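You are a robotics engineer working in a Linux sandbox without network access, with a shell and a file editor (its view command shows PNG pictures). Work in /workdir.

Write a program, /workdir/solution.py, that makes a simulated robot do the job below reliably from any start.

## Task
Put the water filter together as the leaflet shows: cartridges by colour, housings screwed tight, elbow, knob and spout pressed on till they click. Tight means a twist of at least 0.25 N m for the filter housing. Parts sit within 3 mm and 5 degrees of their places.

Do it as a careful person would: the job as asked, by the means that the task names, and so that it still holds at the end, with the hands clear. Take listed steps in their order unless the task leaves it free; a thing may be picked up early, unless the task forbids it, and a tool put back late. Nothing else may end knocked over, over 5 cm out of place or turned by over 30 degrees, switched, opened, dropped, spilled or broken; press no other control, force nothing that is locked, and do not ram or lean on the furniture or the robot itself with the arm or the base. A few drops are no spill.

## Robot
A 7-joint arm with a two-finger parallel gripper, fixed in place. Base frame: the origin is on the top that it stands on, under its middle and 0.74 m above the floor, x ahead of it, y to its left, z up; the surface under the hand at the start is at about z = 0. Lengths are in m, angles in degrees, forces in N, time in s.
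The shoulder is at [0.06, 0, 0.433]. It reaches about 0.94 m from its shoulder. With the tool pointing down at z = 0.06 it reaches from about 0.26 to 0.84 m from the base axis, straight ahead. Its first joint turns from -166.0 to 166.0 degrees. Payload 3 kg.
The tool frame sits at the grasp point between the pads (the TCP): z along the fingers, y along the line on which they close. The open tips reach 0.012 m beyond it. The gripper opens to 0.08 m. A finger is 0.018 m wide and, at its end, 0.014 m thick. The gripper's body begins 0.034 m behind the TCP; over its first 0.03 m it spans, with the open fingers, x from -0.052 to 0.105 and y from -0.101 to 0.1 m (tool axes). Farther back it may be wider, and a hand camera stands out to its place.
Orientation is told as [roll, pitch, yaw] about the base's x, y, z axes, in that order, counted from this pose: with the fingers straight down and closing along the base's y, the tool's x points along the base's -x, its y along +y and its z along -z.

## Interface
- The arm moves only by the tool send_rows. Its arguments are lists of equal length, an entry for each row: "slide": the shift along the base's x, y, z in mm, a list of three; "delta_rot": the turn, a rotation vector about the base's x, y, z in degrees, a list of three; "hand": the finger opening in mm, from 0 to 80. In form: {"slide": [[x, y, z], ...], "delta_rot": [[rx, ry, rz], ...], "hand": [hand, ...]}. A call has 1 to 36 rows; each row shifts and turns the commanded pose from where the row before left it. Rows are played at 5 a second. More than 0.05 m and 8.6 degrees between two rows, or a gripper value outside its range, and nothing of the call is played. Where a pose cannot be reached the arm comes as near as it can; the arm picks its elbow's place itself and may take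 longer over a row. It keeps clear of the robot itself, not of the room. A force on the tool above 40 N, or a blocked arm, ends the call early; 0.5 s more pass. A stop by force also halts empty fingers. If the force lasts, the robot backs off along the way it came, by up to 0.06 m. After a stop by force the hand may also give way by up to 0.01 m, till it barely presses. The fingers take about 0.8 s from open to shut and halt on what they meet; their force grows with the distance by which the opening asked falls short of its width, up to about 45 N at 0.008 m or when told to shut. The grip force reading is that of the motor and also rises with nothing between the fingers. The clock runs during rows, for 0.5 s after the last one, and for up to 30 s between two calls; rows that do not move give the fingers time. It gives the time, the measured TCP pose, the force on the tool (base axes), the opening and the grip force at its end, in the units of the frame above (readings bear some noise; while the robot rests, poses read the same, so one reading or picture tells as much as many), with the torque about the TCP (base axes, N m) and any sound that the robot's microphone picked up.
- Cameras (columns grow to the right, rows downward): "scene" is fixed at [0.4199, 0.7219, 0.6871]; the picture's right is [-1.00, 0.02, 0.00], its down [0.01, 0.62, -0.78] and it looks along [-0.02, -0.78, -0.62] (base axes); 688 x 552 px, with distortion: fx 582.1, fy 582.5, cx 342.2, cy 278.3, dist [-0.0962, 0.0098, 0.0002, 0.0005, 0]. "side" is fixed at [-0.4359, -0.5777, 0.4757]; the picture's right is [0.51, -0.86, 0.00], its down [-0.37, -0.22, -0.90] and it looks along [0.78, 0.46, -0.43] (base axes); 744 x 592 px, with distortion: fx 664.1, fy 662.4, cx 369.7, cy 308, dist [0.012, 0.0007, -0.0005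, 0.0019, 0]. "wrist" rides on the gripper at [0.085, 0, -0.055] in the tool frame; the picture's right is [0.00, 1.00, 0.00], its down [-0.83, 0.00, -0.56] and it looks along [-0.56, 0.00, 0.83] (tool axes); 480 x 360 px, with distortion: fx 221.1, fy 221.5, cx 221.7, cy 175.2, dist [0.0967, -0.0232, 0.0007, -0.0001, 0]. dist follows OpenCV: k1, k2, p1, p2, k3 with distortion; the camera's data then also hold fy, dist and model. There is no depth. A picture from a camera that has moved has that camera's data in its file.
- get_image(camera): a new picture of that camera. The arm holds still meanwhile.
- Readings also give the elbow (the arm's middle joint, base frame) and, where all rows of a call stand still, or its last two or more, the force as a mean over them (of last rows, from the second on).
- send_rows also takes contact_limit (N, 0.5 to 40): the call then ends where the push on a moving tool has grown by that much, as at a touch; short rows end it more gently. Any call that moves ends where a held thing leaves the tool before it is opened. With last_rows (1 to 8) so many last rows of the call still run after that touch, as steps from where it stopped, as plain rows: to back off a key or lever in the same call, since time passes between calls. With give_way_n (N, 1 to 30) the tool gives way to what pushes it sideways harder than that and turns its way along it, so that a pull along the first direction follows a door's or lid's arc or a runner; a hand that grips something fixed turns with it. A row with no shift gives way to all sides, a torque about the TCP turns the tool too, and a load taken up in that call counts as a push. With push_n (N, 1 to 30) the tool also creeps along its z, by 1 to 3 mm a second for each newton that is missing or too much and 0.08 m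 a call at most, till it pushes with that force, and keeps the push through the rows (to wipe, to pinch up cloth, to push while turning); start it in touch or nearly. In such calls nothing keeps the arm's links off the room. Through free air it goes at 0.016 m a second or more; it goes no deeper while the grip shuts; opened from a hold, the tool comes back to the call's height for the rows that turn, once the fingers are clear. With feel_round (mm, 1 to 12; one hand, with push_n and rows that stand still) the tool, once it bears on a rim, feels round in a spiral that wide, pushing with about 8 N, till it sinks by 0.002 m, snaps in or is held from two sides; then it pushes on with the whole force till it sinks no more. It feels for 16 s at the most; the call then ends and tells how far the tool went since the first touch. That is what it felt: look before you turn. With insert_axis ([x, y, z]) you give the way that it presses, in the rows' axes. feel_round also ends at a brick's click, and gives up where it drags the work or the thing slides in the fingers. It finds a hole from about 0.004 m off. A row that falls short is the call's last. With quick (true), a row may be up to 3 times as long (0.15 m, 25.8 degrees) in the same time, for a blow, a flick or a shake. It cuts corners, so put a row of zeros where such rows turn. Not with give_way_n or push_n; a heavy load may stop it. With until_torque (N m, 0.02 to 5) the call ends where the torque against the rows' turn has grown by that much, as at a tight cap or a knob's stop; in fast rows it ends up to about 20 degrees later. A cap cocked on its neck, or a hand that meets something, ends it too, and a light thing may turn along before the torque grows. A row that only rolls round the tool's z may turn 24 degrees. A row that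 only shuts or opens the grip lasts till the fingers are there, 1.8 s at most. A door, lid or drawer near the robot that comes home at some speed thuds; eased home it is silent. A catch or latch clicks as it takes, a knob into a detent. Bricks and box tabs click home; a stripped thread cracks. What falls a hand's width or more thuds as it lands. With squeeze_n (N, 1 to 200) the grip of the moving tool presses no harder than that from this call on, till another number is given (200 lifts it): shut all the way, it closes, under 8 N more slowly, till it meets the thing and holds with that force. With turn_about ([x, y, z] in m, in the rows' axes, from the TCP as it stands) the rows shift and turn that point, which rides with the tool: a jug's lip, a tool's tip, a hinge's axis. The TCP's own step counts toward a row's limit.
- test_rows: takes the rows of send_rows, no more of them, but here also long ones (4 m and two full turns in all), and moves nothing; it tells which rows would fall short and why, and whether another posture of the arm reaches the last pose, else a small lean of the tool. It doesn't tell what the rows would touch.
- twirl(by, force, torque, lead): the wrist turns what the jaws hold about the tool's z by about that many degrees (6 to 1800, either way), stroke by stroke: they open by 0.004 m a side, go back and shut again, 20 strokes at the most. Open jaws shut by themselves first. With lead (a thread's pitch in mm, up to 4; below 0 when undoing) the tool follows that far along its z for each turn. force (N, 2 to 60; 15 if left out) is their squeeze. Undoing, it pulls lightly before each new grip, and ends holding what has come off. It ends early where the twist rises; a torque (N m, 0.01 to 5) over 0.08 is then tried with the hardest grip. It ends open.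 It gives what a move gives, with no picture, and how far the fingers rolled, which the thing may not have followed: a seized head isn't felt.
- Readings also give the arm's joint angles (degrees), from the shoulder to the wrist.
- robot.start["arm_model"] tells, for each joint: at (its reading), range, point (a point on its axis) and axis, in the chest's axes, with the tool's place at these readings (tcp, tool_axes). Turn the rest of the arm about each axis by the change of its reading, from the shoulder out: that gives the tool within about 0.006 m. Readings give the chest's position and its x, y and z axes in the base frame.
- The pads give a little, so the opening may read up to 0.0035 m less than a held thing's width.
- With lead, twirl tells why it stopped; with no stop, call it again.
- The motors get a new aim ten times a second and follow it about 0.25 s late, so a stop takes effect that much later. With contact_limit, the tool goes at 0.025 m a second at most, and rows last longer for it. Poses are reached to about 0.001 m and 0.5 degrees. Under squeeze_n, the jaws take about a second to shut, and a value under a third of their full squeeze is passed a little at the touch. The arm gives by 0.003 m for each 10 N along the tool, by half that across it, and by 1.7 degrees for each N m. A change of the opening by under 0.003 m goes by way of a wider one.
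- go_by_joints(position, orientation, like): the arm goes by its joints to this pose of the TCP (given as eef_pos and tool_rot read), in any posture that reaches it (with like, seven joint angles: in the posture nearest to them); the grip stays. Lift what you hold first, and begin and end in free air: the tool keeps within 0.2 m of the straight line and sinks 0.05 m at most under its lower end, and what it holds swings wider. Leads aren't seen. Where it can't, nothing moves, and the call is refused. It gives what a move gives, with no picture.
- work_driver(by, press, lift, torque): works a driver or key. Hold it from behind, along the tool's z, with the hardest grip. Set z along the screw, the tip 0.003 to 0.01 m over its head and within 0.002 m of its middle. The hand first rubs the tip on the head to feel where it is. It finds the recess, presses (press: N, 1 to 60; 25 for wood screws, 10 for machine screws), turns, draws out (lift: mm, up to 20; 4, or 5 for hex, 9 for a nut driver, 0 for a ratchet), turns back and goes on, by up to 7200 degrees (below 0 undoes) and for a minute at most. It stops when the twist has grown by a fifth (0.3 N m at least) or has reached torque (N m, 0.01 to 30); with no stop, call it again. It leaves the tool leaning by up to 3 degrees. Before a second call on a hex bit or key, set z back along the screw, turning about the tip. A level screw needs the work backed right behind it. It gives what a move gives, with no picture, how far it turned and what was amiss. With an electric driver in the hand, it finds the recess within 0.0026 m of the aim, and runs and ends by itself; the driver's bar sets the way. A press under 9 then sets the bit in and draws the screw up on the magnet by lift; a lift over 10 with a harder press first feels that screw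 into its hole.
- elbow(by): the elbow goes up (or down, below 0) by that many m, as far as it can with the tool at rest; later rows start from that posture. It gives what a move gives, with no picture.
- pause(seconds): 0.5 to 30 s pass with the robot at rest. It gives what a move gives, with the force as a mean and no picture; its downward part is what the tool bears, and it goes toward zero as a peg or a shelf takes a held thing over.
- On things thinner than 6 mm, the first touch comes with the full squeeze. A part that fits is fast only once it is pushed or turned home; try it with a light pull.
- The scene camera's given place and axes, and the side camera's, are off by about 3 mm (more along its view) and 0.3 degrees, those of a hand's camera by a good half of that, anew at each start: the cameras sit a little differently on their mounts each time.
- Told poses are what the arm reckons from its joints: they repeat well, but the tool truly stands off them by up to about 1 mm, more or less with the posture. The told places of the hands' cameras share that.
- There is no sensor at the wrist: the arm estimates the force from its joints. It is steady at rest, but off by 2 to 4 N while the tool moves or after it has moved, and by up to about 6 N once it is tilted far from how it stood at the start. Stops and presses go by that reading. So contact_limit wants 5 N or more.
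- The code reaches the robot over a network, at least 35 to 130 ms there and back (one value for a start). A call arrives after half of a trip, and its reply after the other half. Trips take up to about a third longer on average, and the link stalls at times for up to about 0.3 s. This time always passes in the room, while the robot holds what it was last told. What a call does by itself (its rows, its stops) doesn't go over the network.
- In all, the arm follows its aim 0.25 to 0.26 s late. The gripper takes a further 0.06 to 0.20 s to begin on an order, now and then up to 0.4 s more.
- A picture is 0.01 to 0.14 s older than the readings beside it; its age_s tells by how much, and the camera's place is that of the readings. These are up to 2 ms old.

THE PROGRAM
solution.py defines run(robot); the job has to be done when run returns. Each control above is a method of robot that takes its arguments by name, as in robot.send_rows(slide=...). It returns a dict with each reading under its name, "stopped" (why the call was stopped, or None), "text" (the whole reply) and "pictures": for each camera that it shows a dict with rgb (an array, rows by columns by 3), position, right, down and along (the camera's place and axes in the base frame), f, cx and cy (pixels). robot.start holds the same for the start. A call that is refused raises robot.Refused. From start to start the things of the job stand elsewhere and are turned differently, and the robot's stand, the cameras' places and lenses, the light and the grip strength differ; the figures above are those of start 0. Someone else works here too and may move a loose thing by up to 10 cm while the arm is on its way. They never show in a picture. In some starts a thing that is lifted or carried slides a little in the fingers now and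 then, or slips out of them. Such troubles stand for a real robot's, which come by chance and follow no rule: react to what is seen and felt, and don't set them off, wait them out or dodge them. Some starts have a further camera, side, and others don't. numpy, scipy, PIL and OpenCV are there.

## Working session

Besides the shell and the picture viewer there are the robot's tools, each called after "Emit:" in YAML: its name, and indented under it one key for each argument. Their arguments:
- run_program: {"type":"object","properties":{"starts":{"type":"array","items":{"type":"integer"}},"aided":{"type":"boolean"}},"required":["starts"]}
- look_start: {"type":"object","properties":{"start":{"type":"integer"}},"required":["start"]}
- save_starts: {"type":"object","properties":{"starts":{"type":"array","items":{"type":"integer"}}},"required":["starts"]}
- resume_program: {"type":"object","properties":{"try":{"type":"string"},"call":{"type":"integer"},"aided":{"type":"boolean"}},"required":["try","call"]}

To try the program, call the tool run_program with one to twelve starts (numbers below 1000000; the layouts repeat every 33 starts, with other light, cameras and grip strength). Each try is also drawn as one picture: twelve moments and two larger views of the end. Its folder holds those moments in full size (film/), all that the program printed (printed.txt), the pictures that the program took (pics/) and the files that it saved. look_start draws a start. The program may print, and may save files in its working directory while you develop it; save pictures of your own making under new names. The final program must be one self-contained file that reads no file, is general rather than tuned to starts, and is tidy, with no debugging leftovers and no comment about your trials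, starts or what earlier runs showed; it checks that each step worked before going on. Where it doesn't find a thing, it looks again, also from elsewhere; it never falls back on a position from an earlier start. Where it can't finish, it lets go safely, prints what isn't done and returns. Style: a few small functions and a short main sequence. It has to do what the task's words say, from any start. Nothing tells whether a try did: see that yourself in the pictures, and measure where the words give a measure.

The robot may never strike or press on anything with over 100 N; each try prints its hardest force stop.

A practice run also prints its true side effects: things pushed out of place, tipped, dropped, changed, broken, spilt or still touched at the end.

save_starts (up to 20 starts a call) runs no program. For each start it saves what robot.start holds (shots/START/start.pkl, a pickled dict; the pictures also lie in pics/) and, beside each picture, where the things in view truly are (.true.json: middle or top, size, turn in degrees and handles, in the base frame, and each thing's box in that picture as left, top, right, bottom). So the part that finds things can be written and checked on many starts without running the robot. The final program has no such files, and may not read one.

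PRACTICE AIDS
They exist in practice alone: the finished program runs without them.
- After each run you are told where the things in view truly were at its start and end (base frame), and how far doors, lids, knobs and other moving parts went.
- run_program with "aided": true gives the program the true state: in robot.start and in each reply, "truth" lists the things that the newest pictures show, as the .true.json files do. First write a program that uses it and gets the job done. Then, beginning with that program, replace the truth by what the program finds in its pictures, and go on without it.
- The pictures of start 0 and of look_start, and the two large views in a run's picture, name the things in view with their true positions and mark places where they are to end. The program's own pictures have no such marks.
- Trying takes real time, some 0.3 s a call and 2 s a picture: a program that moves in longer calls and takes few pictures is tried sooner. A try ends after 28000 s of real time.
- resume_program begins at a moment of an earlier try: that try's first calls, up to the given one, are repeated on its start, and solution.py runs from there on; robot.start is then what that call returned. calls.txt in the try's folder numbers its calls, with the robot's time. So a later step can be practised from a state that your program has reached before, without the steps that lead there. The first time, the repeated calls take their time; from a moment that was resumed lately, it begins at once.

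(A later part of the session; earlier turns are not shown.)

```bash
cd /workdir && cat src/h_*.py src/i_*.py
```

```text
# --------------------------------------------------------------- surveying

EVERYWHERE = SHOULDER, 960


def sweep(cell):
    """Views from high above all round the robot: first straight down, then outward on the way back."""
    bearings = np.linspace(-120, 104, 17)[::1 if cell.arm.joints[0] < 0 else -1]
    views = []
    cell.arm.grip(80)
    for bearing, tilt in [*product(bearings[::2], [30]), *product(bearings[-2::-2], [2])]:
        tool = shift((60, 0, 370)) @ turn(Z, bearing) @ shift((380, 0, 0)) @ turn(Y, 180 + tilt)
        cell.travel(postures(tool[None, None])[1][0, 0])
        views.append(cell.arm.view())
    return views


def sure_of(thing, least, name):
    if not thing or thing.likeness < least:
        raise Trouble(f"the {name} was not found")
    return thing


def find_base(views, others):
    bosses = sites(ring_cue(22.7), views, EVERYWHERE, 47.2, 5, others)
    sockets = sites(ring_cue(12), views, EVERYWHERE, 53.3, 4, others)
    found = [turned_about(BASE, bosses, [(0, 14, 0)], views), turned_about(BASE, sockets, [(150, 20, 0), (-150, 12, 0)], views)]
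    return sure_of(best_of(filter(None, found)), .25, "base")


def map_room(cell, views):
    """Finds the leaflet, the mat and the wall, which stay where they are."""
    leaflet = sure_of(find_leaflet(views), .2, "leaflet")
    others = [*cell.room, leaflet]
    seals = sites(ring_cue(28.5), views, EVERYWHERE, 18, 6, others)
    mat = sure_of(turned_about(MAT, seals, [(0, y, 0) for y in (-90, 0, 90)], views), .3, "mat")
    cell.room += [leaflet, sure_of(find_wall(views, mat, others), .2, "wall")]
    cell.mat = mat


def calibrate(cell, views):
    """Finds how the camera really sits on the hand, from the base as seen from all round."""
    views = views + cell.inspect(apply(cell.base.pose, [(x, 0, 55) for x in (-110, -110, 0, 0, 120, 120)]))
    for _ in range(2):
        cell.base.pose = refine(BASE.shape, cell.base.pose, views, (3, 3, .3, 0, 0, 1), others=cell.room, mount_spread=(2, 2, 2, .2, .2, .2))
    cell.mat.pose = refine(MAT.shape, cell.mat.pose, views, (2, 2, 0, 0, 0, .5), others=cell.room)
    return views


def refit_base(cell, views):
    others = cell.things(cell.base)
    pose = refine(BASE.shape, cell.base.pose, views, (1.5, 1.5, 0, 0, 0, .4), others=others)
    if match(BASE.shape, pose[None], views, others)[0] < .2:
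        cell.surveyed = False
        raise Trouble("the base is not where it was")
    cell.base.pose = pose


def is_likely(thing):
    """Glass and chrome show fewer clear edges than the other parts."""
    return thing.likeness > (.25 if thing.kind is SPOUT or thing.kind is HOUSING and place_of(thing.pose)[2] > 25 else .36)


def is_apart(cell, thing):
    things = [other for other in cell.things(cell.mat) if place_of(thing.pose)[2] < 25 or other in cell.loose]
    return gaps(thing.pose, thing.shape.balls * (1, 1, 1, 0), things).min() > -1


def scrutinise(cell, thing):
    """What two close looks show at the thing's place, and those looks."""
    views = cell.inspect([thing.middle] * 2)
    kind, others = thing.kind, cell.things(thing)
    if place_of(thing.pose)[2] > 25:
        refit_base(cell, views)
        poses = raised(thing.pose, span(20, .5))[:, None] @ turn(Z, [0] if kind.round else span(12, 2))
        return settle(kind, poses.reshape(-1, 4, 4), views, others), views
    if kind is SPOUT:
        return find_spout(views, cell.mat, others), views
    site = shift(place_of(thing.pose, kind.patch[1] * Z) * (1, 1, 0))
    found = [settle(kind, site @ rests(kind, [tumble], kind.patch[1] * Z), views, others)
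             for kind in ((STOPPER, KNOB) if kind.colour == BLUE else [kind]) for tumble in (UPRIGHT, *kind.tumbles)]
    return max(found, key=lambda thing: thing.likeness - .05 * (lean(thing.pose) > 5)), views


def find_parts(cell, views, region, earlier, fallen):
    """Adds the missing parts to the loose ones, after a close look at all that are doubtful or alike."""
    for kind in filter(cell.misses, PARTS):
        home = (cell.base.middle, 560) if kind.tall else (cell.mat.middle, 440)
        guesses = ([find_spout(views, cell.mat, cell.things())] if kind is SPOUT
                   else sightings(kind, views, region or home, cell.things(), fallen))
        guesses += [Thing(kind, thing.pose, .45) for thing in earlier if thing.kind is kind]
        for thing in sorted(guesses, key=lambda thing: -thing.likeness):
            if cell.misses(kind) and thing.likeness > .25 and is_apart(cell, thing):
                if thing.likeness < (.5 if kind.tall else .6) or kind.colour == BLUE or fallen:
                    thing = scrutinise(cell, thing)[0]
                if is_likely(thing) and cell.misses(thing.kind) and is_apart(cell, thing):
                    cell.loose.append(thing)


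def search(cell, offset):
    """Closer views all over the table."""
    spots = [SHOULDER * (1, 1, 0) + circle(radius, bearing + offset) for radius, step in ((250, 60), (650, 30)) for bearing in span(120, step)]
    return [cell.look_at(spot, 300) for spot in spots if gaps(shift(spot + 20 * Z), POINT, cell.room)[0] > 10]


def survey(cell):
    """Finds the base and every part that is not yet on it."""
    first = not cell.mat
    views = sweep(cell)
    earlier, cell.loose = dict.fromkeys(filter(None, [*cell.loose, cell.focus])), []
    cell.base = find_base(views, cell.room)
    if first:
        map_room(cell, views)
        views = calibrate(cell, views)
    find_parts(cell, views, None, earlier, not first)
    for offset in (0, 15):
        if any(map(cell.misses, PARTS)):
            views += search(cell, offset)
            find_parts(cell, views, EVERYWHERE, earlier, True)
    if cell.fence is None:
        places = [apply(cell.base.pose, grid((-175, 175), (-58, 58), [0])), apply(cell.mat.pose, MAT.shape.edges[0])]
        cell.fence = ConvexHull(np.vstack(places + [thing.middle for thing in cell.loose])[:, :2]).equations
    cell.focus, cell.surveyed = None, True


def find_again(cell, thing):
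    """Looks round the place where a part was last known to be."""
    cell.loose = [other for other in cell.loose if other is not thing]
    place = thing.middle * (1, 1, 0)
    find_parts(cell, cell.inspect([place] * 3, 300), (place, 200), [thing], True)


# ---------------------------------------------------------------- handling

HEADROOM, BASE_LIFT = 12, 40
FEELING = [(0, 0, 0), (0, 0, 0), *circle(2, range(0, 360, 60)), *circle(3.5, range(30, 360, 60))]


def cheapest(cell, tools, opening, things, *carrying):
    """The cost, the index and the end postures of the easiest of the tool poses."""
    cost, ends = effort(tools, opening, things, *carrying)
    for balked in cell.balked:
        cost += 20 * (np.abs((tools - balked) * (1, 1, 1, .01)).max((1, 2)) < .3)
    return cost.min(), cost.argmin(), ends[cost.argmin()]


def go_near(cell, tool, joints, path):
    """Takes the posture from which the work at the tool pose begins, and makes sure that the arm can follow the path."""
    cell.travel(joints)
    if not cell.arm.can_pass(path):
        cell.balked.append(tool)
        raise Trouble("the arm can't reach in this way")


def ease_to(cell, tool):
    """The last stretch, which ends at a touch."""
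    cell.arm.slide(tool, 4, contact_limit=10)
    if length(place_of(cell.arm.tool - tool)) > 2.5:
        cell.balked.append(tool)
        raise Trouble("something is in the fingers' way")


def lift_of(thing):
    """How far a thing has to rise to come free."""
    return HEADROOM + thing.kind.depth * (place_of(thing.pose)[2] > 25 or thing.kind in (SCREEN, SPOUT))


def turnings(kind, pose):
    """The poses that come to the same for this kind of thing."""
    return pose @ turn(Z, SPINS if kind.round else [0])


def plan_grip(cell, thing, goals):
    """The grip that best suits both the thing's place and one of the goals, if any does.

    It gives the tool's pose on the thing, the width and the posture to begin from.
    """
    kind, things, least, plan = thing.kind, cell.things(thing), BLOCKED, None
    for poses, width, handicap in kind.grips:
        if handicap + ((180 - lean(thing.pose @ poses).max()) / 45) ** 2 < least:
            cost, k, ends = cheapest(cell, thing.pose @ poses, width + 11, things, lift_of(thing), kind.shape.balls, inverse(poses))
            if cost + handicap < least:
                cost += cheapest(cell, goals @ poses[k], width + kind.slack, things, kind.depth + HEADROOM, kind.shape.balls, inverse(poses[k]))[0]
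            if cost + handicap < least:
                least, plan = cost + handicap, (poses[k], width, ends[0])
    return plan


def pick(cell, thing, plan, views):
    """Takes up a thing, which the views show, in the planned grip."""
    if not plan:
        raise Trouble(f"there is no way to grip the {thing.kind.name}")
    arm, others, (grip, width, joints) = cell.arm, cell.things(thing), plan
    arm.grip(width + 11)
    tool = thing.pose @ grip
    go_near(cell, tool, joints, [tool, *way_out(tool, lift_of(thing))])
    thing.pose = refine(thing.shape, thing.pose, [*views, arm.view()], (1.5, 1.5, .3, .5, .5, 1), others=others)
    arm.glide(withdrawn(thing.pose @ grip, 25))
    if match(thing.shape, thing.pose[None], [arm.view()], others)[0] < .1:
        raise Trouble(f"the {thing.kind.name} is not where it was")
    ease_to(cell, thing.pose @ grip)
    arm.grip(0)
    if abs(arm.width - width) > 2.5:
        arm.grip(width + 11)
        raise Trouble(f"the grip missed the {thing.kind.name}")
    cell.take(thing)
    for pose in [raised(arm.tool, BASE_LIFT)] if thing.kind is BASE else way_out(arm.tool, lift_of(thing))[1::2]:
        arm.glide(pose, 12)


def refit_held(cell, view):
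    """Finds how the held thing sits between the fingers, where it may have slid down or swung."""
    shape, others = cell.held.shape, cell.things()
    axes = shift(place_of(view.tool)) @ turn(Z, heading(view.tool[:3, 1]) - 90)
    slips = grid([0], [0], np.arange(-14, 5), [0], span(20, 1), [0])
    poses = axes @ twist(slips) @ inverse(axes) @ view.tool @ cell.held.pose
    pose = poses[np.argmax(match(shape, poses, [view], others) - length(slips) / 60)]
    cell.held.pose = inverse(view.tool) @ refine(shape, pose, [view], (.5, .4, 1, .5, 1.5, 1), axes, others)


def carry(cell, goals):
    """Brings the held thing near the easiest of the goals, and gives that goal."""
    kind, rise = cell.held.kind, cell.held.kind.depth + HEADROOM
    tools = goals @ inverse(cell.held.pose)
    cost, k, ends = cheapest(cell, tools, cell.arm.width + kind.slack, cell.things(), rise, kind.shape.balls, cell.held.pose)
    if cost >= BLOCKED:
        raise Trouble(f"the {kind.name} can't be set down in this grip")
    go_near(cell, tools[k], ends[1], [raised(tools[k], rise), tools[k], withdrawn(tools[k], 85)])
    return goals[k]


def shortfall(cell, goal):
    """The way from the held thing's foot to the goal."""
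    return place_of(goal - cell.arm.tool @ cell.held.pose)


def lower(cell, aim):
    """Slides the held thing into the place that aim gives, feeling round for the hole where it lands on a rim."""
    arm, rim = cell.arm, cell.held.kind.depth
    arm.glide(raised(aim() @ inverse(cell.held.pose), rim + HEADROOM))
    for count, offset in enumerate(FEELING):
        goal = shift(offset) @ aim()
        arm.glide(raised(goal @ inverse(cell.held.pose), rim + 7))
        for height, pace in [(rim + 3, 2), *[(20, 5), (7, 3)] * bool(rim > 30), (-1, 2)]:
            arm.slide(shift(shortfall(cell, raised(goal, height))) @ arm.tool, pace, contact_limit=12 if count == 1 else 8)
            if arm.stopped:
                break
        rim = -shortfall(cell, goal)[2]
        if rim < 4:
            return
        arm.nudge(HEADROOM * Z)
    raise Trouble(f"the {cell.held.kind.name} does not go in")


def press(arm, clicks):
    """Pushes the held part down till it has clicked once more, and eases off again."""
    idle = arm.push
    for _ in range(14):
        if arm.clicks == clicks and arm.push - idle < 26:
            arm.nudge(-1.2 * Z)
    arm.nudge(max(arm.push - idle - 3, 0) / 3.3 * Z)


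def let_go(cell):
    arm = cell.arm
    arm.grip(arm.width + cell.held.kind.slack)
    thing = cell.leave()
    arm.glide(withdrawn(arm.tool, 85))
    return thing


def set_down(cell, goals):
    def aim():
        refit_held(cell, cell.arm.view())
        return raised(goal, -2)

    goal = carry(cell, goals)
    lower(cell, aim)
    return let_go(cell)


def set_in(cell, seat):
    """Brings the held part to its seat on the base, steering by the pictures, and leaves it there."""
    def aim():
        view = cell.arm.view()
        refit_base(cell, [view])
        refit_held(cell, view)
        return cell.base.pose @ seat

    kind, clicks = cell.held.kind, cell.arm.clicks
    seat = inverse(cell.base.pose) @ carry(cell, turnings(kind, raised(cell.base.pose @ seat, kind.drop)))
    lower(cell, aim)
    if kind.clicks:
        press(cell.arm, clicks)
    thing = let_go(cell)
    if kind.clicks and cell.arm.clicks == clicks:
        raise Trouble(f"the {kind.name} does not click")
    return thing


def hover_over(cell, poses, opening, *but):
    """Brings the open hand to just above the easiest of some poses on the base, and gives that pose."""
    cell.arm.grip(opening)
    cost, k, ends = cheapest(cell, cell.base.pose @ poses, opening, cell.things(*but))
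    if cost >= BLOCKED:
        raise Trouble("there is no room to work over the base")
    tool = cell.base.pose @ poses[k]
    go_near(cell, tool, ends[0], [tool])
    refit_base(cell, [cell.arm.view()])
    cell.arm.glide(withdrawn(cell.base.pose @ poses[k], 25))
    return cell.base.pose @ poses[k]
```

```bash
cd /workdir && cat src/j_*.py; cat dev/mk.py dev/rec.py dev/sum.sh dev/vd.py dev/ed.py dev/lay.py
```

```text
# ----------------------------------------------------------------- the job

TRIES = 5
DOWN = turn(Y, 180)
FOOTPRINT = grid(span(175, 14), span(58, 14.5), [11], [0])
HAND_ROOM = np.array([(x, 14, 230, 120) for x in BOSSES] + [(x, 14, 170, 110) for x in (-230, 210)])


def awkwardness(cell, poses):
    """How ill each of the poses would suit the base while it is worked on."""
    far = length(apply(poses, [(x, 14, 0) for x in (-150, *BOSSES, 150)])[..., :2] - SHOULDER[:2])
    return (((np.maximum(320 - far, 0) / 25) ** 2 + (np.maximum(far - 680, 0) / 40) ** 2).sum(1)
            + crowding(poses, HAND_ROOM, cell.room, -60, 25))


def is_fenced(cell, points):
    """Whether the points lie among the places where the job's things were found, and so on free table."""
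    return (points[..., :2] @ cell.fence[:, :2].T + cell.fence[:, 2]).max(-1) < 25


def in_the_way(cell, way):
    """The things that the base would meet on a way, or at its end."""
    poses = np.concatenate([raised(way, BASE_LIFT), way[-1:]])
    return [thing for thing in cell.things(cell.base) if gaps(poses, FOOTPRINT, [thing], -100).min() < 8]


def better_place(cell):
    """The way to a handier pose for the base, if that is worth the while; few loose parts may stand in it."""
    here = cell.base.pose
    moves = grid(span(210, 15), span(210, 15), [0], [0], [0], span(45, 7.5))
    moves = moves[is_fenced(cell, apply(here @ twist(moves), grid((-175, 175), (-58, 58), [0]))).all(1)]
    poses = here @ twist(moves)
    cost = awkwardness(cell, poses) + length(moves * (1, 1, 1, 1, 1, 3)) / 80 + 2
    best, least = None, awkwardness(cell, here[None])[0]
    for k in np.argsort(cost):
        if cost[k] < least:
            way = here @ twist(np.linspace(0, moves[k], 8))
            met = in_the_way(cell, way)
            cost[k] += sum(8 if thing.kind.tumbles else BLOCKED for thing in met)
            cost[k] += crowding(poses[k], FOOTPRINT, cell.things(cell.base, *met), 7, 12, -100)
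            if cost[k] < least:
                best, least = way, cost[k]
    return best


def free_spot(cell, thing, reserved=()):
    """A handy place on the table, near the thing and well clear of all others."""
    places = grid(span(700, 20), span(700, 20), [0])
    spots, others = shift(places[is_fenced(cell, places)]), [*cell.things(thing), *reserved]
    cost = (((length((place_of(spots) - SHOULDER)[:, :2]) - 470) / 90) ** 2 + length(place_of(spots) - thing.middle) / 150
            + 3 * crowding(spots, np.array([(0, 0, 10, 40)]), others, 0, 25, -100)
            + 2 * crowding(spots, np.array([(0, 0, 110, 60)]), others, 0, 40, -100))
    return spots[cost.argmin()]


def locate(cell, thing):
    """Brings a loose part's pose up to date; gives the views of it."""
    cell.focus = thing
    found, views = scrutinise(cell, thing)
    if not is_likely(found) or found.kind is not thing.kind:
        raise Trouble(f"the {thing.kind.name} is not where it was")
    thing.pose = found.pose
    return views


def reposition(cell, thing, views, reserved=()):
    """Stands a part on a free spot, if need be leaning so that it rights itself. Failing that, lays it there pointing outward."""
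    spot, lying = free_spot(cell, thing, reserved), shift(3 * Z - thing.middle * (1, 1, 0)) @ thing.pose
    outward = heading(place_of(spot) - SHOULDER) - heading(lying[:3, 2])
    for goals in (shift(3 * Z) @ turn(Z, SPINS),
                  shift(7 * Z) @ turn(Z, SPINS[::2])[:, None] @ turn(X, 15) @ turn(Z, np.arange(0, 360, 45)),
                  turn(Z, outward + span(60, 20)) @ lying):
        goals = spot @ goals.reshape(-1, 4, 4)
        if plan := plan_grip(cell, thing, goals):
            break
    pick(cell, thing, plan, views)
    return set_down(cell, goals)


def make_room(cell):
    """Moves the base, if it stands too near to the robot to be worked on."""
    arm, way = cell.arm, better_place(cell)
    if way is None:
        return
    for thing in in_the_way(cell, way):
        locate(cell, reposition(cell, thing, locate(cell, thing), [Thing(BASE, pose) for pose in way]))
    cell.focus, cell.surveyed = cell.base, False
    views = cell.inspect([cell.base.middle])
    refit_base(cell, views)
    pick(cell, cell.base, plan_grip(cell, cell.base, way[-1:]), views)
    for height in BASE_LIFT, 8:
        arm.glide(raised(way[-1] @ inverse(cell.held.pose), height), 10)
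    arm.slide(raised(arm.tool, -10), 2)
    let_go(cell)
    views = cell.inspect(apply(way[-1], [(-90, 0, 50), (90, 0, 50)]))
    cell.base = sure_of(climb(BASE, way[-1:], views, (4, 4, 0, 0, 0, 3), cell.things(cell.base)), .3, "base")
    cell.focus, cell.surveyed = None, True


def fetch(cell, thing, views, goals):
    """Takes up a part for one of the goals; where no grip serves both ends, it is repositioned first."""
    plan = plan_grip(cell, thing, goals)
    for _ in range(2):
        if not plan and thing.kind.tumbles:
            thing = reposition(cell, thing, views)
            views = locate(cell, thing)
            plan = plan_grip(cell, thing, goals)
    pick(cell, thing, plan, views)


def off_seat(cell, thing, seat):
    return inverse(cell.base.pose @ seat) @ thing.pose


def is_seated(cell, thing, seat):
    off = off_seat(cell, thing, seat)
    slack = (1, 1, .5) if thing.kind is HOUSING else 1
    return length(place_of(off) * slack) < 2.8 and lean(off) < 4.5 and (thing.kind.round or abs(heading(off[:3, 0])) < 4)


def coax_seal(cell, seal, seat):
    """Centres a seal that hangs on its boss between the closing fingers, and then pushes it down with their tips."""
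    arm, off = cell.arm, off_seat(cell, seal, seat)
    spins = heading(off[:2, 2] + place_of(off)[:2] / 50) + 90 + np.add.outer([0, 180], span(20, 20)).ravel()
    opening = min(62 + length(place_of(off)[:2]), 80)
    tool = raised(hover_over(cell, seat @ shift(place_of(off) * (.5, .5, 0) + 19 * Z) @ turn(Z, spins) @ DOWN, opening, seal), -5.5)
    arm.slide(tool, 4, contact_limit=10)
    tool[:2, 3] = place_of(cell.base.pose @ seat)[:2]
    arm.opening = 56
    arm.slide(tool, .7)
    arm.grip(62)
    arm.glide(raised(tool, 23))
    arm.grip(49)
    arm.slide(tool, 3, contact_limit=10)
    arm.glide(raised(tool, 85))
    seal.pose = cell.base.pose @ seat


def fit(cell, kind, seat):
    """Puts a part of this kind on its seat and sees that it sits there."""
    things = [thing for thing in cell.loose if thing.kind is kind]
    if not things:
        raise Trouble(f"no {kind.name} was found")
    thing = min(things, key=lambda thing: (length(place_of(off_seat(cell, thing, seat))) > 35, length(thing.middle - SHOULDER)))
    views = locate(cell, thing)
    hanging = kind is SEAL and length(place_of(off_seat(cell, thing, seat))) < 25
    if kind.clicks or not (hanging or is_seated(cell, thing, seat)):
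        fetch(cell, thing, views, turnings(kind, raised(cell.base.pose @ seat, kind.drop)))
        thing = set_in(cell, seat)
        locate(cell, thing)
    for _ in range(2):
        if kind is SEAL and not is_seated(cell, thing, seat):
            coax_seal(cell, thing, seat)
            locate(cell, thing)
    if not is_seated(cell, thing, seat):
        raise Trouble(f"the {kind.name} does not sit right")
    cell.loose.remove(thing)
    cell.fitted.append(Thing(kind, seat))
    cell.focus = None


def tighten(cell):
    """Screws the last housing down till it resists, and sees that it has gone all the way."""
    arm, housing = cell.arm, cell.fitted[-1]
    ease_to(cell, hover_over(cell, raised(housing.pose, 107) @ turn(Z, SPINS) @ DOWN, 63))
    for _ in range(3):
        arm.call("twirl", by=1500, force=30, torque=.45, lead=2.7)
        if arm.stopped or "rose to the torque" in arm.text:
            break
    tight, arm.opening = "rose to the torque" in arm.text, arm.width
    arm.glide(withdrawn(arm.tool, 85))
    views = cell.inspect([place_of(cell.base.pose @ housing.pose, 20 * Z)] * 2)
    refit_base(cell, views)
    poses = raised(housing.pose, np.arange(33, 50, .5) - place_of(housing.pose)[2])
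    housing.pose = poses[match(HOUSING.shape, cell.base.pose @ poses, views, cell.things()).argmax()]
    if not tight or place_of(housing.pose)[2] > 39:
        raise Trouble("the housing is not tight")


def back_off(cell):
    """Brings the hand out into the open; what it still holds goes back to where it was taken from."""
    arm = cell.arm
    if cell.held and arm.width < 2:
        cell.leave()
    if cell.held:
        arm.slide(raised(arm.tool, cell.held.kind.depth + HEADROOM), 5, contact_limit=12)
        set_down(cell, turnings(cell.held.kind, cell.focus.pose))
    elif place_of(arm.tool)[2] < 250:
        arm.slide(withdrawn(arm.tool, 85))


def achieve(cell, step, *arguments):
    """Does a step. After a failure it looks for the part again, and if need be surveys the whole table."""
    for attempt in range(TRIES):
        try:
            if attempt:
                back_off(cell)
            if attempt and cell.focus and cell.surveyed:
                find_again(cell, cell.focus)
            if attempt == 3 or not cell.surveyed or attempt and any(map(cell.misses, PARTS)):
                survey(cell)
            return step(cell, *arguments)
        except Trouble as trouble:
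            print(f"Attempt {attempt + 1}: {trouble}.")
    raise Trouble("too many attempts have failed")


def run(robot):
    cell = Cell(robot)
    try:
        achieve(cell, make_room)
        for kind, seat in STEPS:
            achieve(cell, fit, kind, seat)
            if kind is HOUSING:
                achieve(cell, tighten)
        print("The filter is put together.")
    except Trouble as trouble:
        print(f"Stopped, as {trouble}. Not fitted:", ", ".join(kind.name for kind, _ in STEPS[len(cell.fitted):]))
        with suppress(Trouble):
            back_off(cell)
"""builds /workdir/solution.py: mk.py [dev BODYFILE | final]"""
import sys,glob
src=''.join(open(f).read() for f in sorted(glob.glob('/workdir/src/?_*.py')))
if sys.argv[1]=='final': open('/workdir/solution.py','w').write(src)
else:
    body=open(sys.argv[2]).read() if len(sys.argv)>2 else 'S.run(R)'
    open('/workdir/solution.py','w').write(open('/workdir/dev/rec.py').read()+f'''
SRC={src!r}
def run(robot):
    S=load(SRC); R,st=wrap(S,robot)
    try: exec({body!r},dict(S.__dict__,S=S,R=R,st=st,robot=robot,pickle=pickle))
    except Exception as e: st.log(traceback.format_exc()); print('crash',repr(e)[:100])
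    st.log('real time %.0f cpu %.0f'%(time.time()-st.t0,time.process_time()))
''')
"""dev wrapper: logs calls and saves views"""
import sys,pickle,time,traceback,types,os,copy
import numpy as np
def load(src):
    m=types.ModuleType('sol'); sys.modules['sol']=m; exec(compile(src,'sol.py','exec'),m.__dict__); return m
def J(v,f='%.1f'): return ' '.join(f%x for x in np.ravel(v))
def wrap(S,robot):
    f=open('log.txt','w'); st=types.SimpleNamespace(n=0,truth=robot.start.get('truth'),t0=time.time(),clock=0,calls=0,cell=None,troubles=0,most=4,limit=2700)
    def log(*a): print('%6.1f'%st.clock,*a,file=f,flush=True)
    def P(T): return J(T[:3,3])+' lean %.1f yaw %.1f'%(min(S.lean(T),180-S.lean(T)) if T[2,2]<-.3 else S.lean(T),S.heading(T[:3,1])-90)
    S.log=log; S.P=P
    class R:
        Refused=robot.Refused; start=robot.start
        def __getattr__(s,name):
            def call(**kw):
                st.calls+=1
                if time.time()-st.t0>st.limit: raise RuntimeError('dev time')
                try: r=getattr(robot,name)(**kw)
                except robot.Refused as e: log('REFUSED',name,str(e)[:200]); raise
                if r.get('truth'): st.truth=r['truth']
                if name=='get_image':
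                    st.n+=1; a=st.cell.arm
                    pickle.dump(dict(r['pictures']['wrist'],tool=a.tool,width=a.width,mount=a.mount.copy(),truth=r.get('truth')),open(f'w_{st.n:03d}.pkl','wb')); log(f'#{st.calls} view',st.n)
                elif name=='test_rows':
                    if 'every row' not in r['text']: log('TEST',r['text'][:200].replace('\n','|'))
                else:
                    st.clock=r['clock']
                    ex=[l.replace('the commanded pose is now the measured one','').replace('the force on the tool','F')[:150] for l in r['text'].split('\n') if l.split(':')[0] not in('clock','eef_pos','tool_rot','contact_force','ft_torque','gripper_width','finger_force','joint angles','elbow','chest position','chest axes') and not l.startswith(('joints allow','stops so far','mean force'))]
                    what=J(np.sum(kw['slide'],0))+' n%d'%len(kw['slide']) if name=='send_rows' else 'dq %.0f'%np.abs(np.array(r['joint angles'])-kw['like']).max() if name=='go_by_joints' else str(kw)
                    log(f'#{st.calls}',name[:4],what,'| p',J(np.array(r['eef_pos'])*1000),'r',J(r['tool_rot'],'%.0f'),'F',J(r['contact_force'],'%.0f'),'w %.1f'%(r['gripper_width']*1000),*ex)
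                return r
            return call
    init=S.Cell.__init__
    def init2(s,r): init(s,r); st.cell=s
    S.Cell.__init__=init2
    ti=S.Trouble.__init__
    def ti2(s,*a):
        log('TROUBLE',*a); Exception.__init__(s,*a); st.troubles+=1
        if st.troubles>st.most: raise RuntimeError('dev stop')
    S.Trouble.__init__=ti2
    def state(name):
        c=st.cell; d=lambda t:t and (t.kind.name,t.pose.copy(),t.likeness)
        pickle.dump(dict(room=[d(t) for t in c.room],base=d(c.base),mat=d(c.mat),held=d(c.held),loose=[d(t) for t in c.loose],fitted=[d(t) for t in c.fitted],mount=c.arm.mount.copy(),joints=c.arm.joints,calls=st.calls,n=st.n),open(name+'.pkl','wb'))
    def show(x):
        if isinstance(x,S.Thing): return f'<{x.kind.name} {P(x.pose)} L{x.likeness:.2f}>'
        if isinstance(x,S.Kind): return x.name
        if isinstance(x,np.ndarray): return P(x) if x.shape==(4,4) else J(x) if x.size<8 else ''
        if isinstance(x,(float,np.floating)): return '%.2f'%x
        if isinstance(x,(bool,int,str,np.bool_)): return str(x)
        if isinstance(x,tuple): return ' '.join(map(show,x))
        return ''
    def trace(name,after=None):
        if not hasattr(S,name): return
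        fn=getattr(S,name)
        def g(*a,**k):
            t=time.process_time(); r=fn(*a,**k); log('>>',name,*map(show,a),'->',show(r),'(%.0fs)'%(time.process_time()-t))
            if after: after()
            return r
        setattr(S,name,g)
    def parts():
        for t in st.cell.loose: log('     ',show(t))
    trace('refit_held',lambda:log('   held',J(S.difference(np.eye(4),st.cell.held.pose)[:3]),'lean',P(st.cell.arm.tool@st.cell.held.pose))); trace('refit_base',lambda:log('   base',P(st.cell.base.pose))); trace('find_parts',parts); trace('find_base'); trace('find_leaflet'); trace('find_wall'); trace('turned_about'); trace('calibrate',lambda:log('mount',J(S.difference(np.eye(4),st.cell.arm.mount),'%.2f')))
    trace('survey',lambda:state('survey_%d'%st.calls))
    for n in('plan_grip','plan_seat','refit','seated_error','better_place','move_base','tighten','pick','set_in','scrutinise','is_seated','lower','coax_seal','make_room','find_again','set_down','back_off','reposition','free_spot'): trace(n)
    trace('fit',lambda:(state('fit_%02d'%len(st.cell.fitted)),log('   TRUE',*[t['name'][-9:]+' '+J(np.array(t['centre'])*1000,'%.0f') for t in st.truth or () if np.hypot(*(np.array(t['centre'])*1000-st.cell.base.pose[:3,3])[:2])<170])))
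    st.state=state; st.log=log
    return R(),st
for r in /workdir/runs/$1*; do echo "== $(basename $r) fitted $(ls $r | grep -c fit_) $(grep -o 'real time.*' $r/log.txt)"; grep -E "TROUBLE|Error|>> (reposition|coax)|left the|slip|thud|crack|pop" $r/log.txt | cut -c1-130; done
import sys,glob,pickle,json,re,os
def source(): return ''.join(open(f).read() for f in sorted(glob.glob('/workdir/src/?_*.py')))
open('/workdir/dev/sol.py','w').write(source())
from sol import *
import sol
from lib import tile,save,truth
np.set_printoptions(precision=2,suppress=True,linewidth=170)
def old(run,pat,mount=None,opening=80):
    mount=np.eye(4) if mount is None else mount; V=[]
    for f in sorted(glob.glob(f'/workdir/runs/{run}/v_*.pkl')):
        if re.search(pat,f.split('/')[-1]):
            d=pickle.load(open(f,'rb')); T=shift(d['p']*1000); T[:3,:3]=d['Rt']
            v=View(d,T,opening,mount); v.raw=d['rgb']; v.truth=d.get('truth'); V.append(v)
    return V
def draw(v,items,P,half,size=300,gain=1.3,others=()):
    P=np.array(P,float); e=place_of(v.pose); a=unit(P-e); D=length(P-e)
    u=unit(-v.pose[:3,0]+a*(a@v.pose[:3,0])); w=np.cross(a,u); g=(np.arange(size)+.5)/size*2*half-half
    px=v.project(P+g[None,:,None]*u+g[:,None,None]*w).astype(np.float32)
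    im=cv2.convertScaleAbs(cv2.remap(getattr(v,'raw',v.rgb),px,None,cv2.INTER_CUBIC),alpha=gain); im[sample(v.open,px)<.5,1]//=2
    for k,(shape,pose) in enumerate(items):
        l,_,_,sh=v.outline(shape,pose,others); q=apply(pose,l[sh])-e; q=q*(D/(q@a))[:,None]
        for x,y in zip(q@u,q@w):
            x,y=int((x+half)/half/2*size),int((y+half)/half/2*size)
            if 0<=x<size-1 and 0<=y<size-1: im[y:y+2,x:x+2]=[(255,0,0),(0,255,0)][k%2]
    return im
def show(ims,cols): save('/workdir/tmp/a.png',tile(ims,cols))
def P6(T): return np.r_[T[:3,3],Rotation.from_matrix(T[:3,:3]).as_rotvec(degrees=True)]
def dims(make,p0,cases,reaches=(3,2,2,1.5,1.5,1.5),sig=2):
    """cases: (pose, views, spread); fits the shape's numbers"""
    names=list(p0); x0=np.array([p0[k] for k in names],float); x=x0.copy(); poses=[c[0] for c in cases]
    for reach in reaches:
        S=make(**dict(zip(names,x))); SS=[]
        for i in range(len(x)):
            for h in(.01,-.01):
                s=make(**dict(zip(names,x+h*np.eye(len(x))[i])))
                if len(s.edges[0])==len(S.edges[0]): SS.append((s,h)); break
        J=[];r=[];w=[]; n=len(x)+6*len(cases)
        for c,(p,V,spread) in enumerate(cases):
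            ax=shift(place_of(poses[c],S.middle))
            for v in V:
                l,px,nr,sh=v.outline(S,poses[c])
                if not sh.any(): continue
                o,cl=nearest_edges(v,px[sh],nr[sh],reach); j=np.zeros((len(px),n))
                for i,(s,h) in enumerate(SS): j[:,i]=((v.project(apply(poses[c],s.outline(apply(inverse(poses[c]),[place_of(v.pose)]))[0]))-px)*nr).sum(1)/h*sig
                for i in range(6): j[:,len(x)+6*c+i]=((v.project(apply(ax@twist(np.eye(6)[i]*.01*spread[i])@inverse(ax)@poses[c],l))-px)*nr).sum(1)/.01
                J.append(j[sh]);r.append(o);w.append(cl)
        J=np.vstack(J);r=np.concatenate(r);w=np.concatenate(w); st=np.zeros(n)
        for sc in(reach/2,reach/3,reach/4):
            W=J.T*(w/(1+((r-J@st)/sc)**2)); st=np.linalg.solve(W@J+np.eye(n),W@r-np.r_[(x-x0)/sig,np.zeros(n-len(x))])
        x+=st[:len(x)]*sig
        for c,(p,V,spread) in enumerate(cases):
            ax=shift(place_of(poses[c],S.middle)); poses[c]=ax@twist(st[len(x)+6*c:][:6]*spread)@inverse(ax)@poses[c]
    print({k:round(float(a),1) for k,a in zip(names,x)},'res',np.median(np.abs(r[w>.3])).round(2),len(r))
    return dict(zip(names,x)),poses
def views(run,a=1,b=999,mount=None):
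    V=[]; fs=sorted(glob.glob(f'/workdir/runs/{run}/w_*.pkl'))
    if mount is None: mount=pickle.load(open(fs[-1],'rb'))['mount']
    for f in fs:
        n=int(f[-7:-4])
        if a<=n<=b:
            d=pickle.load(open(f,'rb')); v=View(d,d['tool'],d['width'],mount); v.raw=d['rgb']; v.truth=d.get('truth'); v.n=n; v.width=d['width']; V.append(v)
    return V
KINDS={k.name:k for k in (*PARTS,BASE,MAT,LEAFLET,WALL,STAND,COLUMN)}
def state(run,name='survey_*'):
    d=pickle.load(open(sorted(glob.glob(f'/workdir/runs/{run}/{name}.pkl'),key=lambda s:(len(s),s))[0],'rb')); T=lambda t:t and Thing(KINDS[t[0]],t[1],t[2])
    c=Cell.__new__(Cell); c.balked=[]
    for k in('room','loose','fitted'): setattr(c,k,[T(t) for t in d[k]])
    for k in('base','mat','held'): setattr(c,k,T(d[k]))
    c.arm=type('A',(),dict(joints=d['joints'],mount=d['mount'],width=80,tool=forearm_and_tool(d['joints'])[1]))(); c.d=d
    return c
def crops(V,P,half,n=4,size=220,items=(),gain=1.3): 
    return [draw(v,items,P,half,size,gain) for v in facing(V,np.array(P,float),count=n)]
def sub(f,*pairs):
    import glob
    f=glob.glob('/workdir/src/'+f+'_*.py')[0] if len(f)==1 else f
    s=open(f).read()
    for a,b in zip(pairs[::2],pairs[1::2]):
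        assert a in s,(f,a); s=s.replace(a,b)
    open(f,'w').write(s)
def between(f,a,b,new):
    import glob
    f=glob.glob('/workdir/src/'+f+'_*.py')[0]; s=open(f).read(); i=s.index(a); j=s.index(b,i+1) if b else len(s)
    open(f,'w').write(s[:i]+new+s[j:])
from vd import *
def pose_of(t,zoff=None):
    return shift(np.array(t['centre'])*1000*(1,1,0))@turn(Z,t['yaw'])
def layout(i):
    T=truth(i); g=lambda n:[t for t in T if n in t['name']]
    seals=np.array([t['centre'] for t in g('seal')])*1000; sp=g('spout')
    yaw=g('seal')[0]['yaw']
    if len(seals)<3: return None
    mid=seals.mean(0)*(1,1,0)
    mats=[shift(mid)@turn(Z,yaw+a) for a in (0,180,90,-90)]
    P=np.array((sp or g('screen'))[0]['centre'])*1000
    mat=min(mats,key=lambda m:length((place_of(m,(91,105,0))-P)[:2])+10*np.abs(apply(inverse(m),seals)[:,0]).max())
    return mat,T
if __name__=='__main__':
    D={}
    for i in range(33):
        r=layout(i)
        if not r: print(i,'no'); continue
        mat,T=r
        for t in T: D.setdefault(t['name'].split()[-1],[]).append(np.r_[apply(inverse(mat),[np.array(t['centre'])*1000])[0,:2],(t['yaw']-heading(mat[:3,0])+180)%360-180])
        D.setdefault('robot',[]).append(np.r_[place_of(inverse(mat))[:2],-heading(mat[:3,0])])
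    for k,v in D.items(): print(k,len(v),np.min(v,0).round(),np.max(v,0).round())
    for run in ['017_start1']+['018_start%d'%s for s in (0,3,9,14,20,26)]:
        c=state(run); print(run,[P6(inverse(c.mat.pose)@t.pose)[[0,1,5]].round() for t in c.room[2:]+[c.base]])
def cell_of(i):
    mat,T=layout(i); c=Cell.__new__(Cell); c.balked=[]; c.fitted=[]; c.held=c.focus=None; c.loose=[]
    c.mat=Thing(MAT,mat); c.arm=type('A',(),dict(width=80))()
    for t in T:
        n=t['name']; p=np.array(t['centre'])*1000; foot=t['foot_top_z'][0]*1000
        if 'base' in n: c.base=Thing(BASE,pose_of(t)); continue
        kind=[k for k in PARTS if k.name.split()[0] in n and ('seal' in n)==(k is SEAL) and ('stopper' in n)==(k is STOPPER)][0]
        if kind is SPOUT: pose=mat@shift(SPOUT_HOLDER)@turn(Z,180)
        elif t['tilt']>60:
            R=rests(kind,kind.tumbles[:1],kind.shape.middle); R=R[(np.abs(place_of(R,kind.shape.middle)[:,:2])<.1).all(1)&(R[:,2,3]<R[:,2,3].min()+1)]
            pose=shift(p*(1,1,0))@turn(Z,t['yaw'])@R[0]
        else:
            pose=shift(p*(1,1,0)+Z*(16 if kind is SEAL else 8*(foot>4)))@turn(Z,t['yaw']+90)@shift(-9*X*(kind is ELBOW))
        c.loose.append(Thing(kind,pose))
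    pts=np.vstack([apply(inverse(mat),apply(c.base.pose,grid((-175,0,175),(-58,58),[0])))]+[apply(inverse(mat),[t.middle])+(0,25,0) for t in c.loose])
    y=max(190,pts[np.abs(pts[:,0]+230)<230,1].max()+15)
    c.room=[Thing(STAND,np.eye(4)),Thing(COLUMN,np.eye(4)),Thing(LEAFLET,mat@shift((-230,y,0))@turn(Z,88)@turn(Y,30)),Thing(WALL,mat@shift((0,max(405,y+190),0)))]
    return c
def why(c,tools,opening,things,rise=12,load=np.zeros((0,4)),held=np.eye(4)):
    come,leave=way_in(tools),way_out(tools,rise)
    f=gaps(come,finger_balls(opening),things).min((1,2)); h=gaps(np.concatenate([come,leave],1),HAND_BALLS,things).min((1,2))
    l=gaps(leave[:,2:]@held[...,None,:,:],load,things).min((1,2),initial=99)
    s,j=postures(np.stack([come[:,-1],leave[:,-1],tools],1)); a=arm_crowding(np.nan_to_num(j),things).max(1)
    return np.c_[f>.3,h>3,l>2,s<100,a<100]
def topmap(c,extra=(),size=400,mid=(250,0),half=620):
    im=np.full((size,size,3),255,np.uint8); px=lambda p:np.stack([size/2-(p[...,1]-mid[1])/half*size/2,size/2-(p[...,0]-mid[0])/half*size/2],-1).astype(np.int32)
    for t in [*c.things(),*extra]:
        col=(255,0,0) if t in extra else (0,0,0) if t.kind not in PARTS else (0,0,255) if not t.kind.tall else (0,150,0)
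        for lo,hi in t.shape.boxes:
            cv2.polylines(im,[px(apply(t.pose,[(lo[0],lo[1],0),(hi[0],lo[1],0),(hi[0],hi[1],0),(lo[0],hi[1],0)]))],True,col)
        for b in t.shape.balls:
            if t.kind is not COLUMN: cv2.circle(im,tuple(px(place_of(t.pose,b[:3])).tolist()),int(b[3]/half*size/2),col)
    cv2.circle(im,tuple(px(SHOULDER).tolist()),int(300/half*size/2),(200,200,200))
    return im
```

```bash
cd /workdir && bash dev/sum.sh 019 | head -120; grep -n -A45 "pick <seal" runs/019_start34/log.txt | sed -n 1,5p | cut -c1-200
```

```text
== 019_start33 fitted 2 real time 711 cpu 66
 247.8 >> coax_seal  <seal 363.0 104.3 31.7 lean 0.0 yaw -69.9 L0.00> -86.0 14.0 32.0 lean 0.0 yaw 0.0 ->  (0s)
 273.3 >> coax_seal  <seal 362.5 103.7 31.7 lean 0.0 yaw -70.3 L0.00> -86.0 14.0 32.0 lean 0.0 yaw 0.0 ->  (0s)
 280.4 TROUBLE the seal does not sit right
 318.3 >> coax_seal  <seal 362.3 103.8 31.7 lean 0.0 yaw -70.2 L0.70> -86.0 14.0 32.0 lean 0.0 yaw 0.0 ->  (0s)
 340.2 >> coax_seal  <seal 363.5 103.7 31.7 lean 0.0 yaw -70.1 L0.70> -86.0 14.0 32.0 lean 0.0 yaw 0.0 ->  (0s)
 347.1 TROUBLE the seal does not sit right
 426.8 >> coax_seal  <seal 392.0 23.1 31.7 lean 0.0 yaw -70.0 L0.00> 0.0 14.0 32.0 lean 0.0 yaw 0.0 ->  (0s)
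 462.7 TROUBLE the grip missed the seal
 506.2 TROUBLE the hand fell short: None
TypeError: can't multiply sequence by non-int of type 'numpy.bool'
== 019_start34 fitted 10 real time 1397 cpu 86
 213.7 >> coax_seal  <seal 330.5 -242.8 32.0 lean 0.0 yaw 46.2 L0.00> -86.0 14.0 32.0 lean 0.0 yaw 0.0 ->  (0s)
 281.0 >> coax_seal  <seal 390.6 -180.4 32.0 lean 0.0 yaw 46.1 L0.00> 0.0 14.0 32.0 lean 0.0 yaw 0.0 ->  (0s)
 303.2 >> coax_seal  <seal 390.4 -180.4 32.0 lean 0.0 yaw 46.1 L0.00> 0.0 14.0 32.0 lean 0.0 yaw 0.0 ->  (0s)
 308.9 TROUBLE the seal does not sit right
 343.5 >> coax_seal  <seal 390.5 -180.5 32.0 lean 0.0 yaw 46.1 L0.80> 0.0 14.0 32.0 lean 0.0 yaw 0.0 ->  (0s)
 364.7 >> coax_seal  <seal 390.5 -180.5 32.0 lean 0.0 yaw 46.0 L0.80> 0.0 14.0 32.0 lean 0.0 yaw 0.0 ->  (0s)
 370.3 TROUBLE the seal does not sit right
 405.6 >> coax_seal  <seal 390.6 -180.9 32.0 lean 0.0 yaw 46.3 L0.78> 0.0 14.0 32.0 lean 0.0 yaw 0.0 ->  (0s)
 468.4 >> coax_seal  <seal 450.0 -118.3 32.0 lean 0.0 yaw 46.1 L0.00> 86.0 14.0 32.0 lean 0.0 yaw 0.0 ->  (0s)
 488.0 >> coax_seal  <seal 450.8 -118.3 32.0 lean 0.0 yaw 46.2 L0.00> 86.0 14.0 32.0 lean 0.0 yaw 0.0 ->  (0s)
 494.1 TROUBLE the seal does not sit right
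 528.5 >> coax_seal  <seal 449.9 -118.4 32.0 lean 0.0 yaw 46.2 L0.84> 86.0 14.0 32.0 lean 0.0 yaw 0.0 ->  (0s)
 551.8 >> coax_seal  <seal 450.0 -118.3 32.0 lean 0.0 yaw 46.1 L0.84> 86.0 14.0 32.0 lean 0.0 yaw 0.0 ->  (0s)
 934.3 TROUBLE the housing is not tight
 963.6 TROUBLE the housing is not tight
    if st.troubles>st.most: raise RuntimeError('dev stop')
RuntimeError: dev stop
== 019_start36 fitted 0 real time 503 cpu 62
 212.6 >> reposition  <housing 151.9 469.7 -1.4 lean 0.1 yaw 5.4 L0.65>   -> <housing 40.0 520.0 0.1 lean 0.1 yaw 20.2 L0.00> (1s)
 255.0 TROUBLE go_by_joints was refused: it found no way there; nothing moved
 255.0 TROUBLE go_by_joints was refused: it found no way there; nothing moved
 255.0 TROUBLE go_by_joints was refused: it found no way there; nothing moved
 297.1 TROUBLE the arm can't reach in this way
 338.2 TROUBLE go_by_joints was refused: it found no way there; nothing moved
    if st.troubles>st.most: raise RuntimeError('dev stop')
RuntimeError: dev stop
== 019_start42 fitted 0 real time 564 cpu 87
 161.8 TROUBLE the hand fell short: None
 348.8 TROUBLE go_by_joints was refused: it found no way there; nothing moved
 348.8 TROUBLE go_by_joints was refused: it found no way there; nothing moved
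 348.8 TROUBLE go_by_joints was refused: it found no way there; nothing moved
 383.2 TROUBLE there is no free way for the arm
    if st.troubles>st.most: raise RuntimeError('dev stop')
RuntimeError: dev stop
== 019_start47 fitted 6 real time 1102 cpu 121
 184.9 >> coax_seal  <seal 315.8 277.2 31.9 lean 0.0 yaw -189.4 L0.00> -86.0 14.0 32.0 lean 0.0 yaw 0.0 ->  (0s)
 248.8 >> coax_seal  <seal 231.1 291.4 31.9 lean 0.0 yaw -189.4 L0.00> 0.0 14.0 32.0 lean 0.0 yaw 0.0 ->  (0s)
 278.3 TROUBLE the grip missed the seal
 327.7 TROUBLE the grip missed the seal
 406.7 >> coax_seal  <seal 146.2 305.4 31.9 lean 0.0 yaw -189.3 L0.00> 86.0 14.0 32.0 lean 0.0 yaw 0.0 ->  (0s)
 426.8 >> coax_seal  <seal 146.5 305.3 31.9 lean 0.0 yaw -189.4 L0.00> 86.0 14.0 32.0 lean 0.0 yaw 0.0 ->  (0s)
 431.2 TROUBLE the seal does not sit right
 631.7 TROUBLE there is no room to work over the base
 666.7 >> coax_seal  <seal 146.5 305.3 32.0 lean 0.0 yaw -189.4 L0.81> 86.0 14.0 32.0 lean 0.0 yaw 0.0 ->  (0s)
 797.8 TROUBLE there is no free way for the arm
    if st.troubles>st.most: raise RuntimeError('dev stop')
RuntimeError: dev stop
== 019_start53 fitted 12 real time 2084 cpu 116
 312.9 >> coax_seal  <seal 300.6 233.1 32.1 lean 0.0 yaw -239.3 L0.00> 0.0 14.0 32.0 lean 0.0 yaw 0.0 ->  (0s)
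 383.9 >> coax_seal  <seal 257.0 306.6 32.1 lean 0.0 yaw -239.1 L0.00> 86.0 14.0 32.0 lean 0.0 yaw 0.0 ->  (0s)
 780.4 TROUBLE the housing is not tight
 811.0 TROUBLE the housing is not tight
 841.5 TROUBLE the housing is not tight
TypeError: can't multiply sequence by non-int of type 'numpy.bool'
== 019_start59 fitted 12 real time 1773 cpu 85
 206.8 >> coax_seal  <seal 342.6 480.0 32.0 lean 0.0 yaw -83.1 L0.00> -86.0 14.0 32.0 lean 0.0 yaw 0.0 ->  (0s)
 270.8 >> coax_seal  <seal 354.3 393.7 32.0 lean 0.0 yaw -83.1 L0.00> 0.0 14.0 32.0 lean 0.0 yaw 0.0 ->  (0s)
 341.0 >> coax_seal  <seal 364.2 308.9 32.0 lean 0.0 yaw -83.1 L0.00> 86.0 14.0 32.0 lean 0.0 yaw 0.0 ->  (0s)
1009.4 TROUBLE the housing is not tight
TypeError: can't multiply sequence by non-int of type 'numpy.bool'
== 019_start60 fitted 0 real time 729 cpu 122
 175.8 >> reposition  <black cartridge 393.6 -91.0 -0.6 lean 0.5 yaw -4.0 L0.85>   -> <black cartridge 160.0 -480.0 0.6 lean 0.2 y
 199.1 TROUBLE the screen is not where it was
 224.7 TROUBLE there is no way to grip the screen
 246.1 TROUBLE there is no way to grip the screen
 475.5 TROUBLE there is no way to grip the screen
 498.3 TROUBLE there is no way to grip the screen
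    if st.troubles>st.most: raise RuntimeError('dev stop')
RuntimeError: dev stop
```

```bash
cd /workdir && grep -n ">> fit\|>> pick\|>> set_in" runs/019_start34/log.txt | cut -c1-150 | head -20
```

```text
146: 178.7 >> pick  <seal 37.1 -221.9 16.2 lean 0.2 yaw -10.2 L0.67> -22.1 -14.2 12.1 lean 25.0 yaw -60.0 4.60 -86.2 17.5 -7.9 160.3 -17.2 26.3 -7.0  
166: 190.9 >> set_in  -86.0 14.0 32.0 lean 0.0 yaw 0.0 -> <seal 330.4 -243.2 51.5 lean 0.1 yaw 16.0 L0.00> (1s)
200: 219.4 >> fit  seal -86.0 14.0 32.0 lean 0.0 yaw 0.0 ->  (6s)
221: 245.9 >> pick  <seal 96.3 -289.8 16.3 lean 0.2 yaw 12.0 L0.66> 23.1 12.5 11.3 lean 15.0 yaw -60.0 4.60 -64.1 16.7 -10.5 161.8 -13.6 15.6 -13.0  -
241: 258.4 >> set_in  0.0 14.0 32.0 lean 0.0 yaw 0.0 -> <seal 391.0 -179.8 50.1 lean 0.1 yaw 35.9 L0.00> (1s)
448: 410.4 >> fit  seal 0.0 14.0 32.0 lean 0.0 yaw 0.0 ->  (1s)
470: 436.0 >> pick  <seal 156.6 -356.8 16.3 lean 0.2 yaw -0.8 L0.65> 1.3 26.2 12.1 lean 25.0 yaw 0.0 4.60 -33.9 24.5 -26.4 150.9 -28.1 22.7 -31.0  -> 
490: 446.6 >> set_in  86.0 14.0 32.0 lean 0.0 yaw 0.0 -> <seal 450.2 -118.5 50.4 lean 0.2 yaw -13.6 L0.00> (1s)
632: 557.1 >> fit  seal 86.0 14.0 32.0 lean 0.0 yaw 0.0 ->  (2s)
650: 574.3 >> pick  <white cartridge 608.5 -33.3 -0.1 lean 0.1 yaw 3.9 L0.64> 0.2 0.2 81.0 lean 5.0 yaw 50.0 39.50 -2.9 27.7 0.6 123.6 -8.4 31.7 -49.0
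669: 585.9 >> set_in  -86.0 14.0 48.0 lean 0.0 yaw 0.0 -> <white cartridge 330.8 -242.3 48.0 lean 0.3 yaw -53.7 L0.00> (0s)
679: 592.0 >> fit  white cartridge -86.0 14.0 48.0 lean 0.0 yaw 0.0 ->  (2s)
698: 612.9 >> pick  <black cartridge 634.2 57.6 -0.3 lean 0.1 yaw 3.5 L0.84> -0.1 0.2 81.0 lean 5.0 yaw -70.0 39.50 14.8 29.4 -7.6 122.4 -2.5 27.1 77.
717: 624.1 >> set_in  0.0 14.0 48.0 lean 0.0 yaw 0.0 -> <black cartridge 390.9 -179.7 46.9 lean 0.0 yaw -33.4 L0.00> (0s)
727: 630.4 >> fit  black cartridge 0.0 14.0 48.0 lean 0.0 yaw 0.0 ->  (3s)
747: 654.0 >> pick  <orange cartridge 377.3 96.9 -0.2 lean 0.2 yaw 4.3 L0.74> 0.5 0.1 81.0 lean 10.0 yaw 10.0 39.50 28.0 7.5 -10.2 158.5 4.7 24.2 -1.0
766: 665.3 >> set_in  86.0 14.0 48.0 lean 0.0 yaw 0.0 -> <orange cartridge 450.7 -118.4 48.5 lean 0.3 yaw 6.3 L0.00> (0s)
776: 671.8 >> fit  orange cartridge 86.0 14.0 48.0 lean 0.0 yaw 0.0 ->  (3s)
796: 691.0 >> pick  <stopper 247.3 -393.2 -1.1 lean 2.1 yaw -199.3 L0.65> -0.2 0.2 27.6 lean 5.0 yaw -220.0 13.40 -66.8 25.2 1.7 143.7 1.0 14.4 -7.0  
815: 701.7 >> set_in  -86.0 14.0 133.5 lean 0.0 yaw 0.0 -> <stopper 332.6 -243.5 134.2 lean 0.3 yaw -173.9 L0.00> (0s)
```

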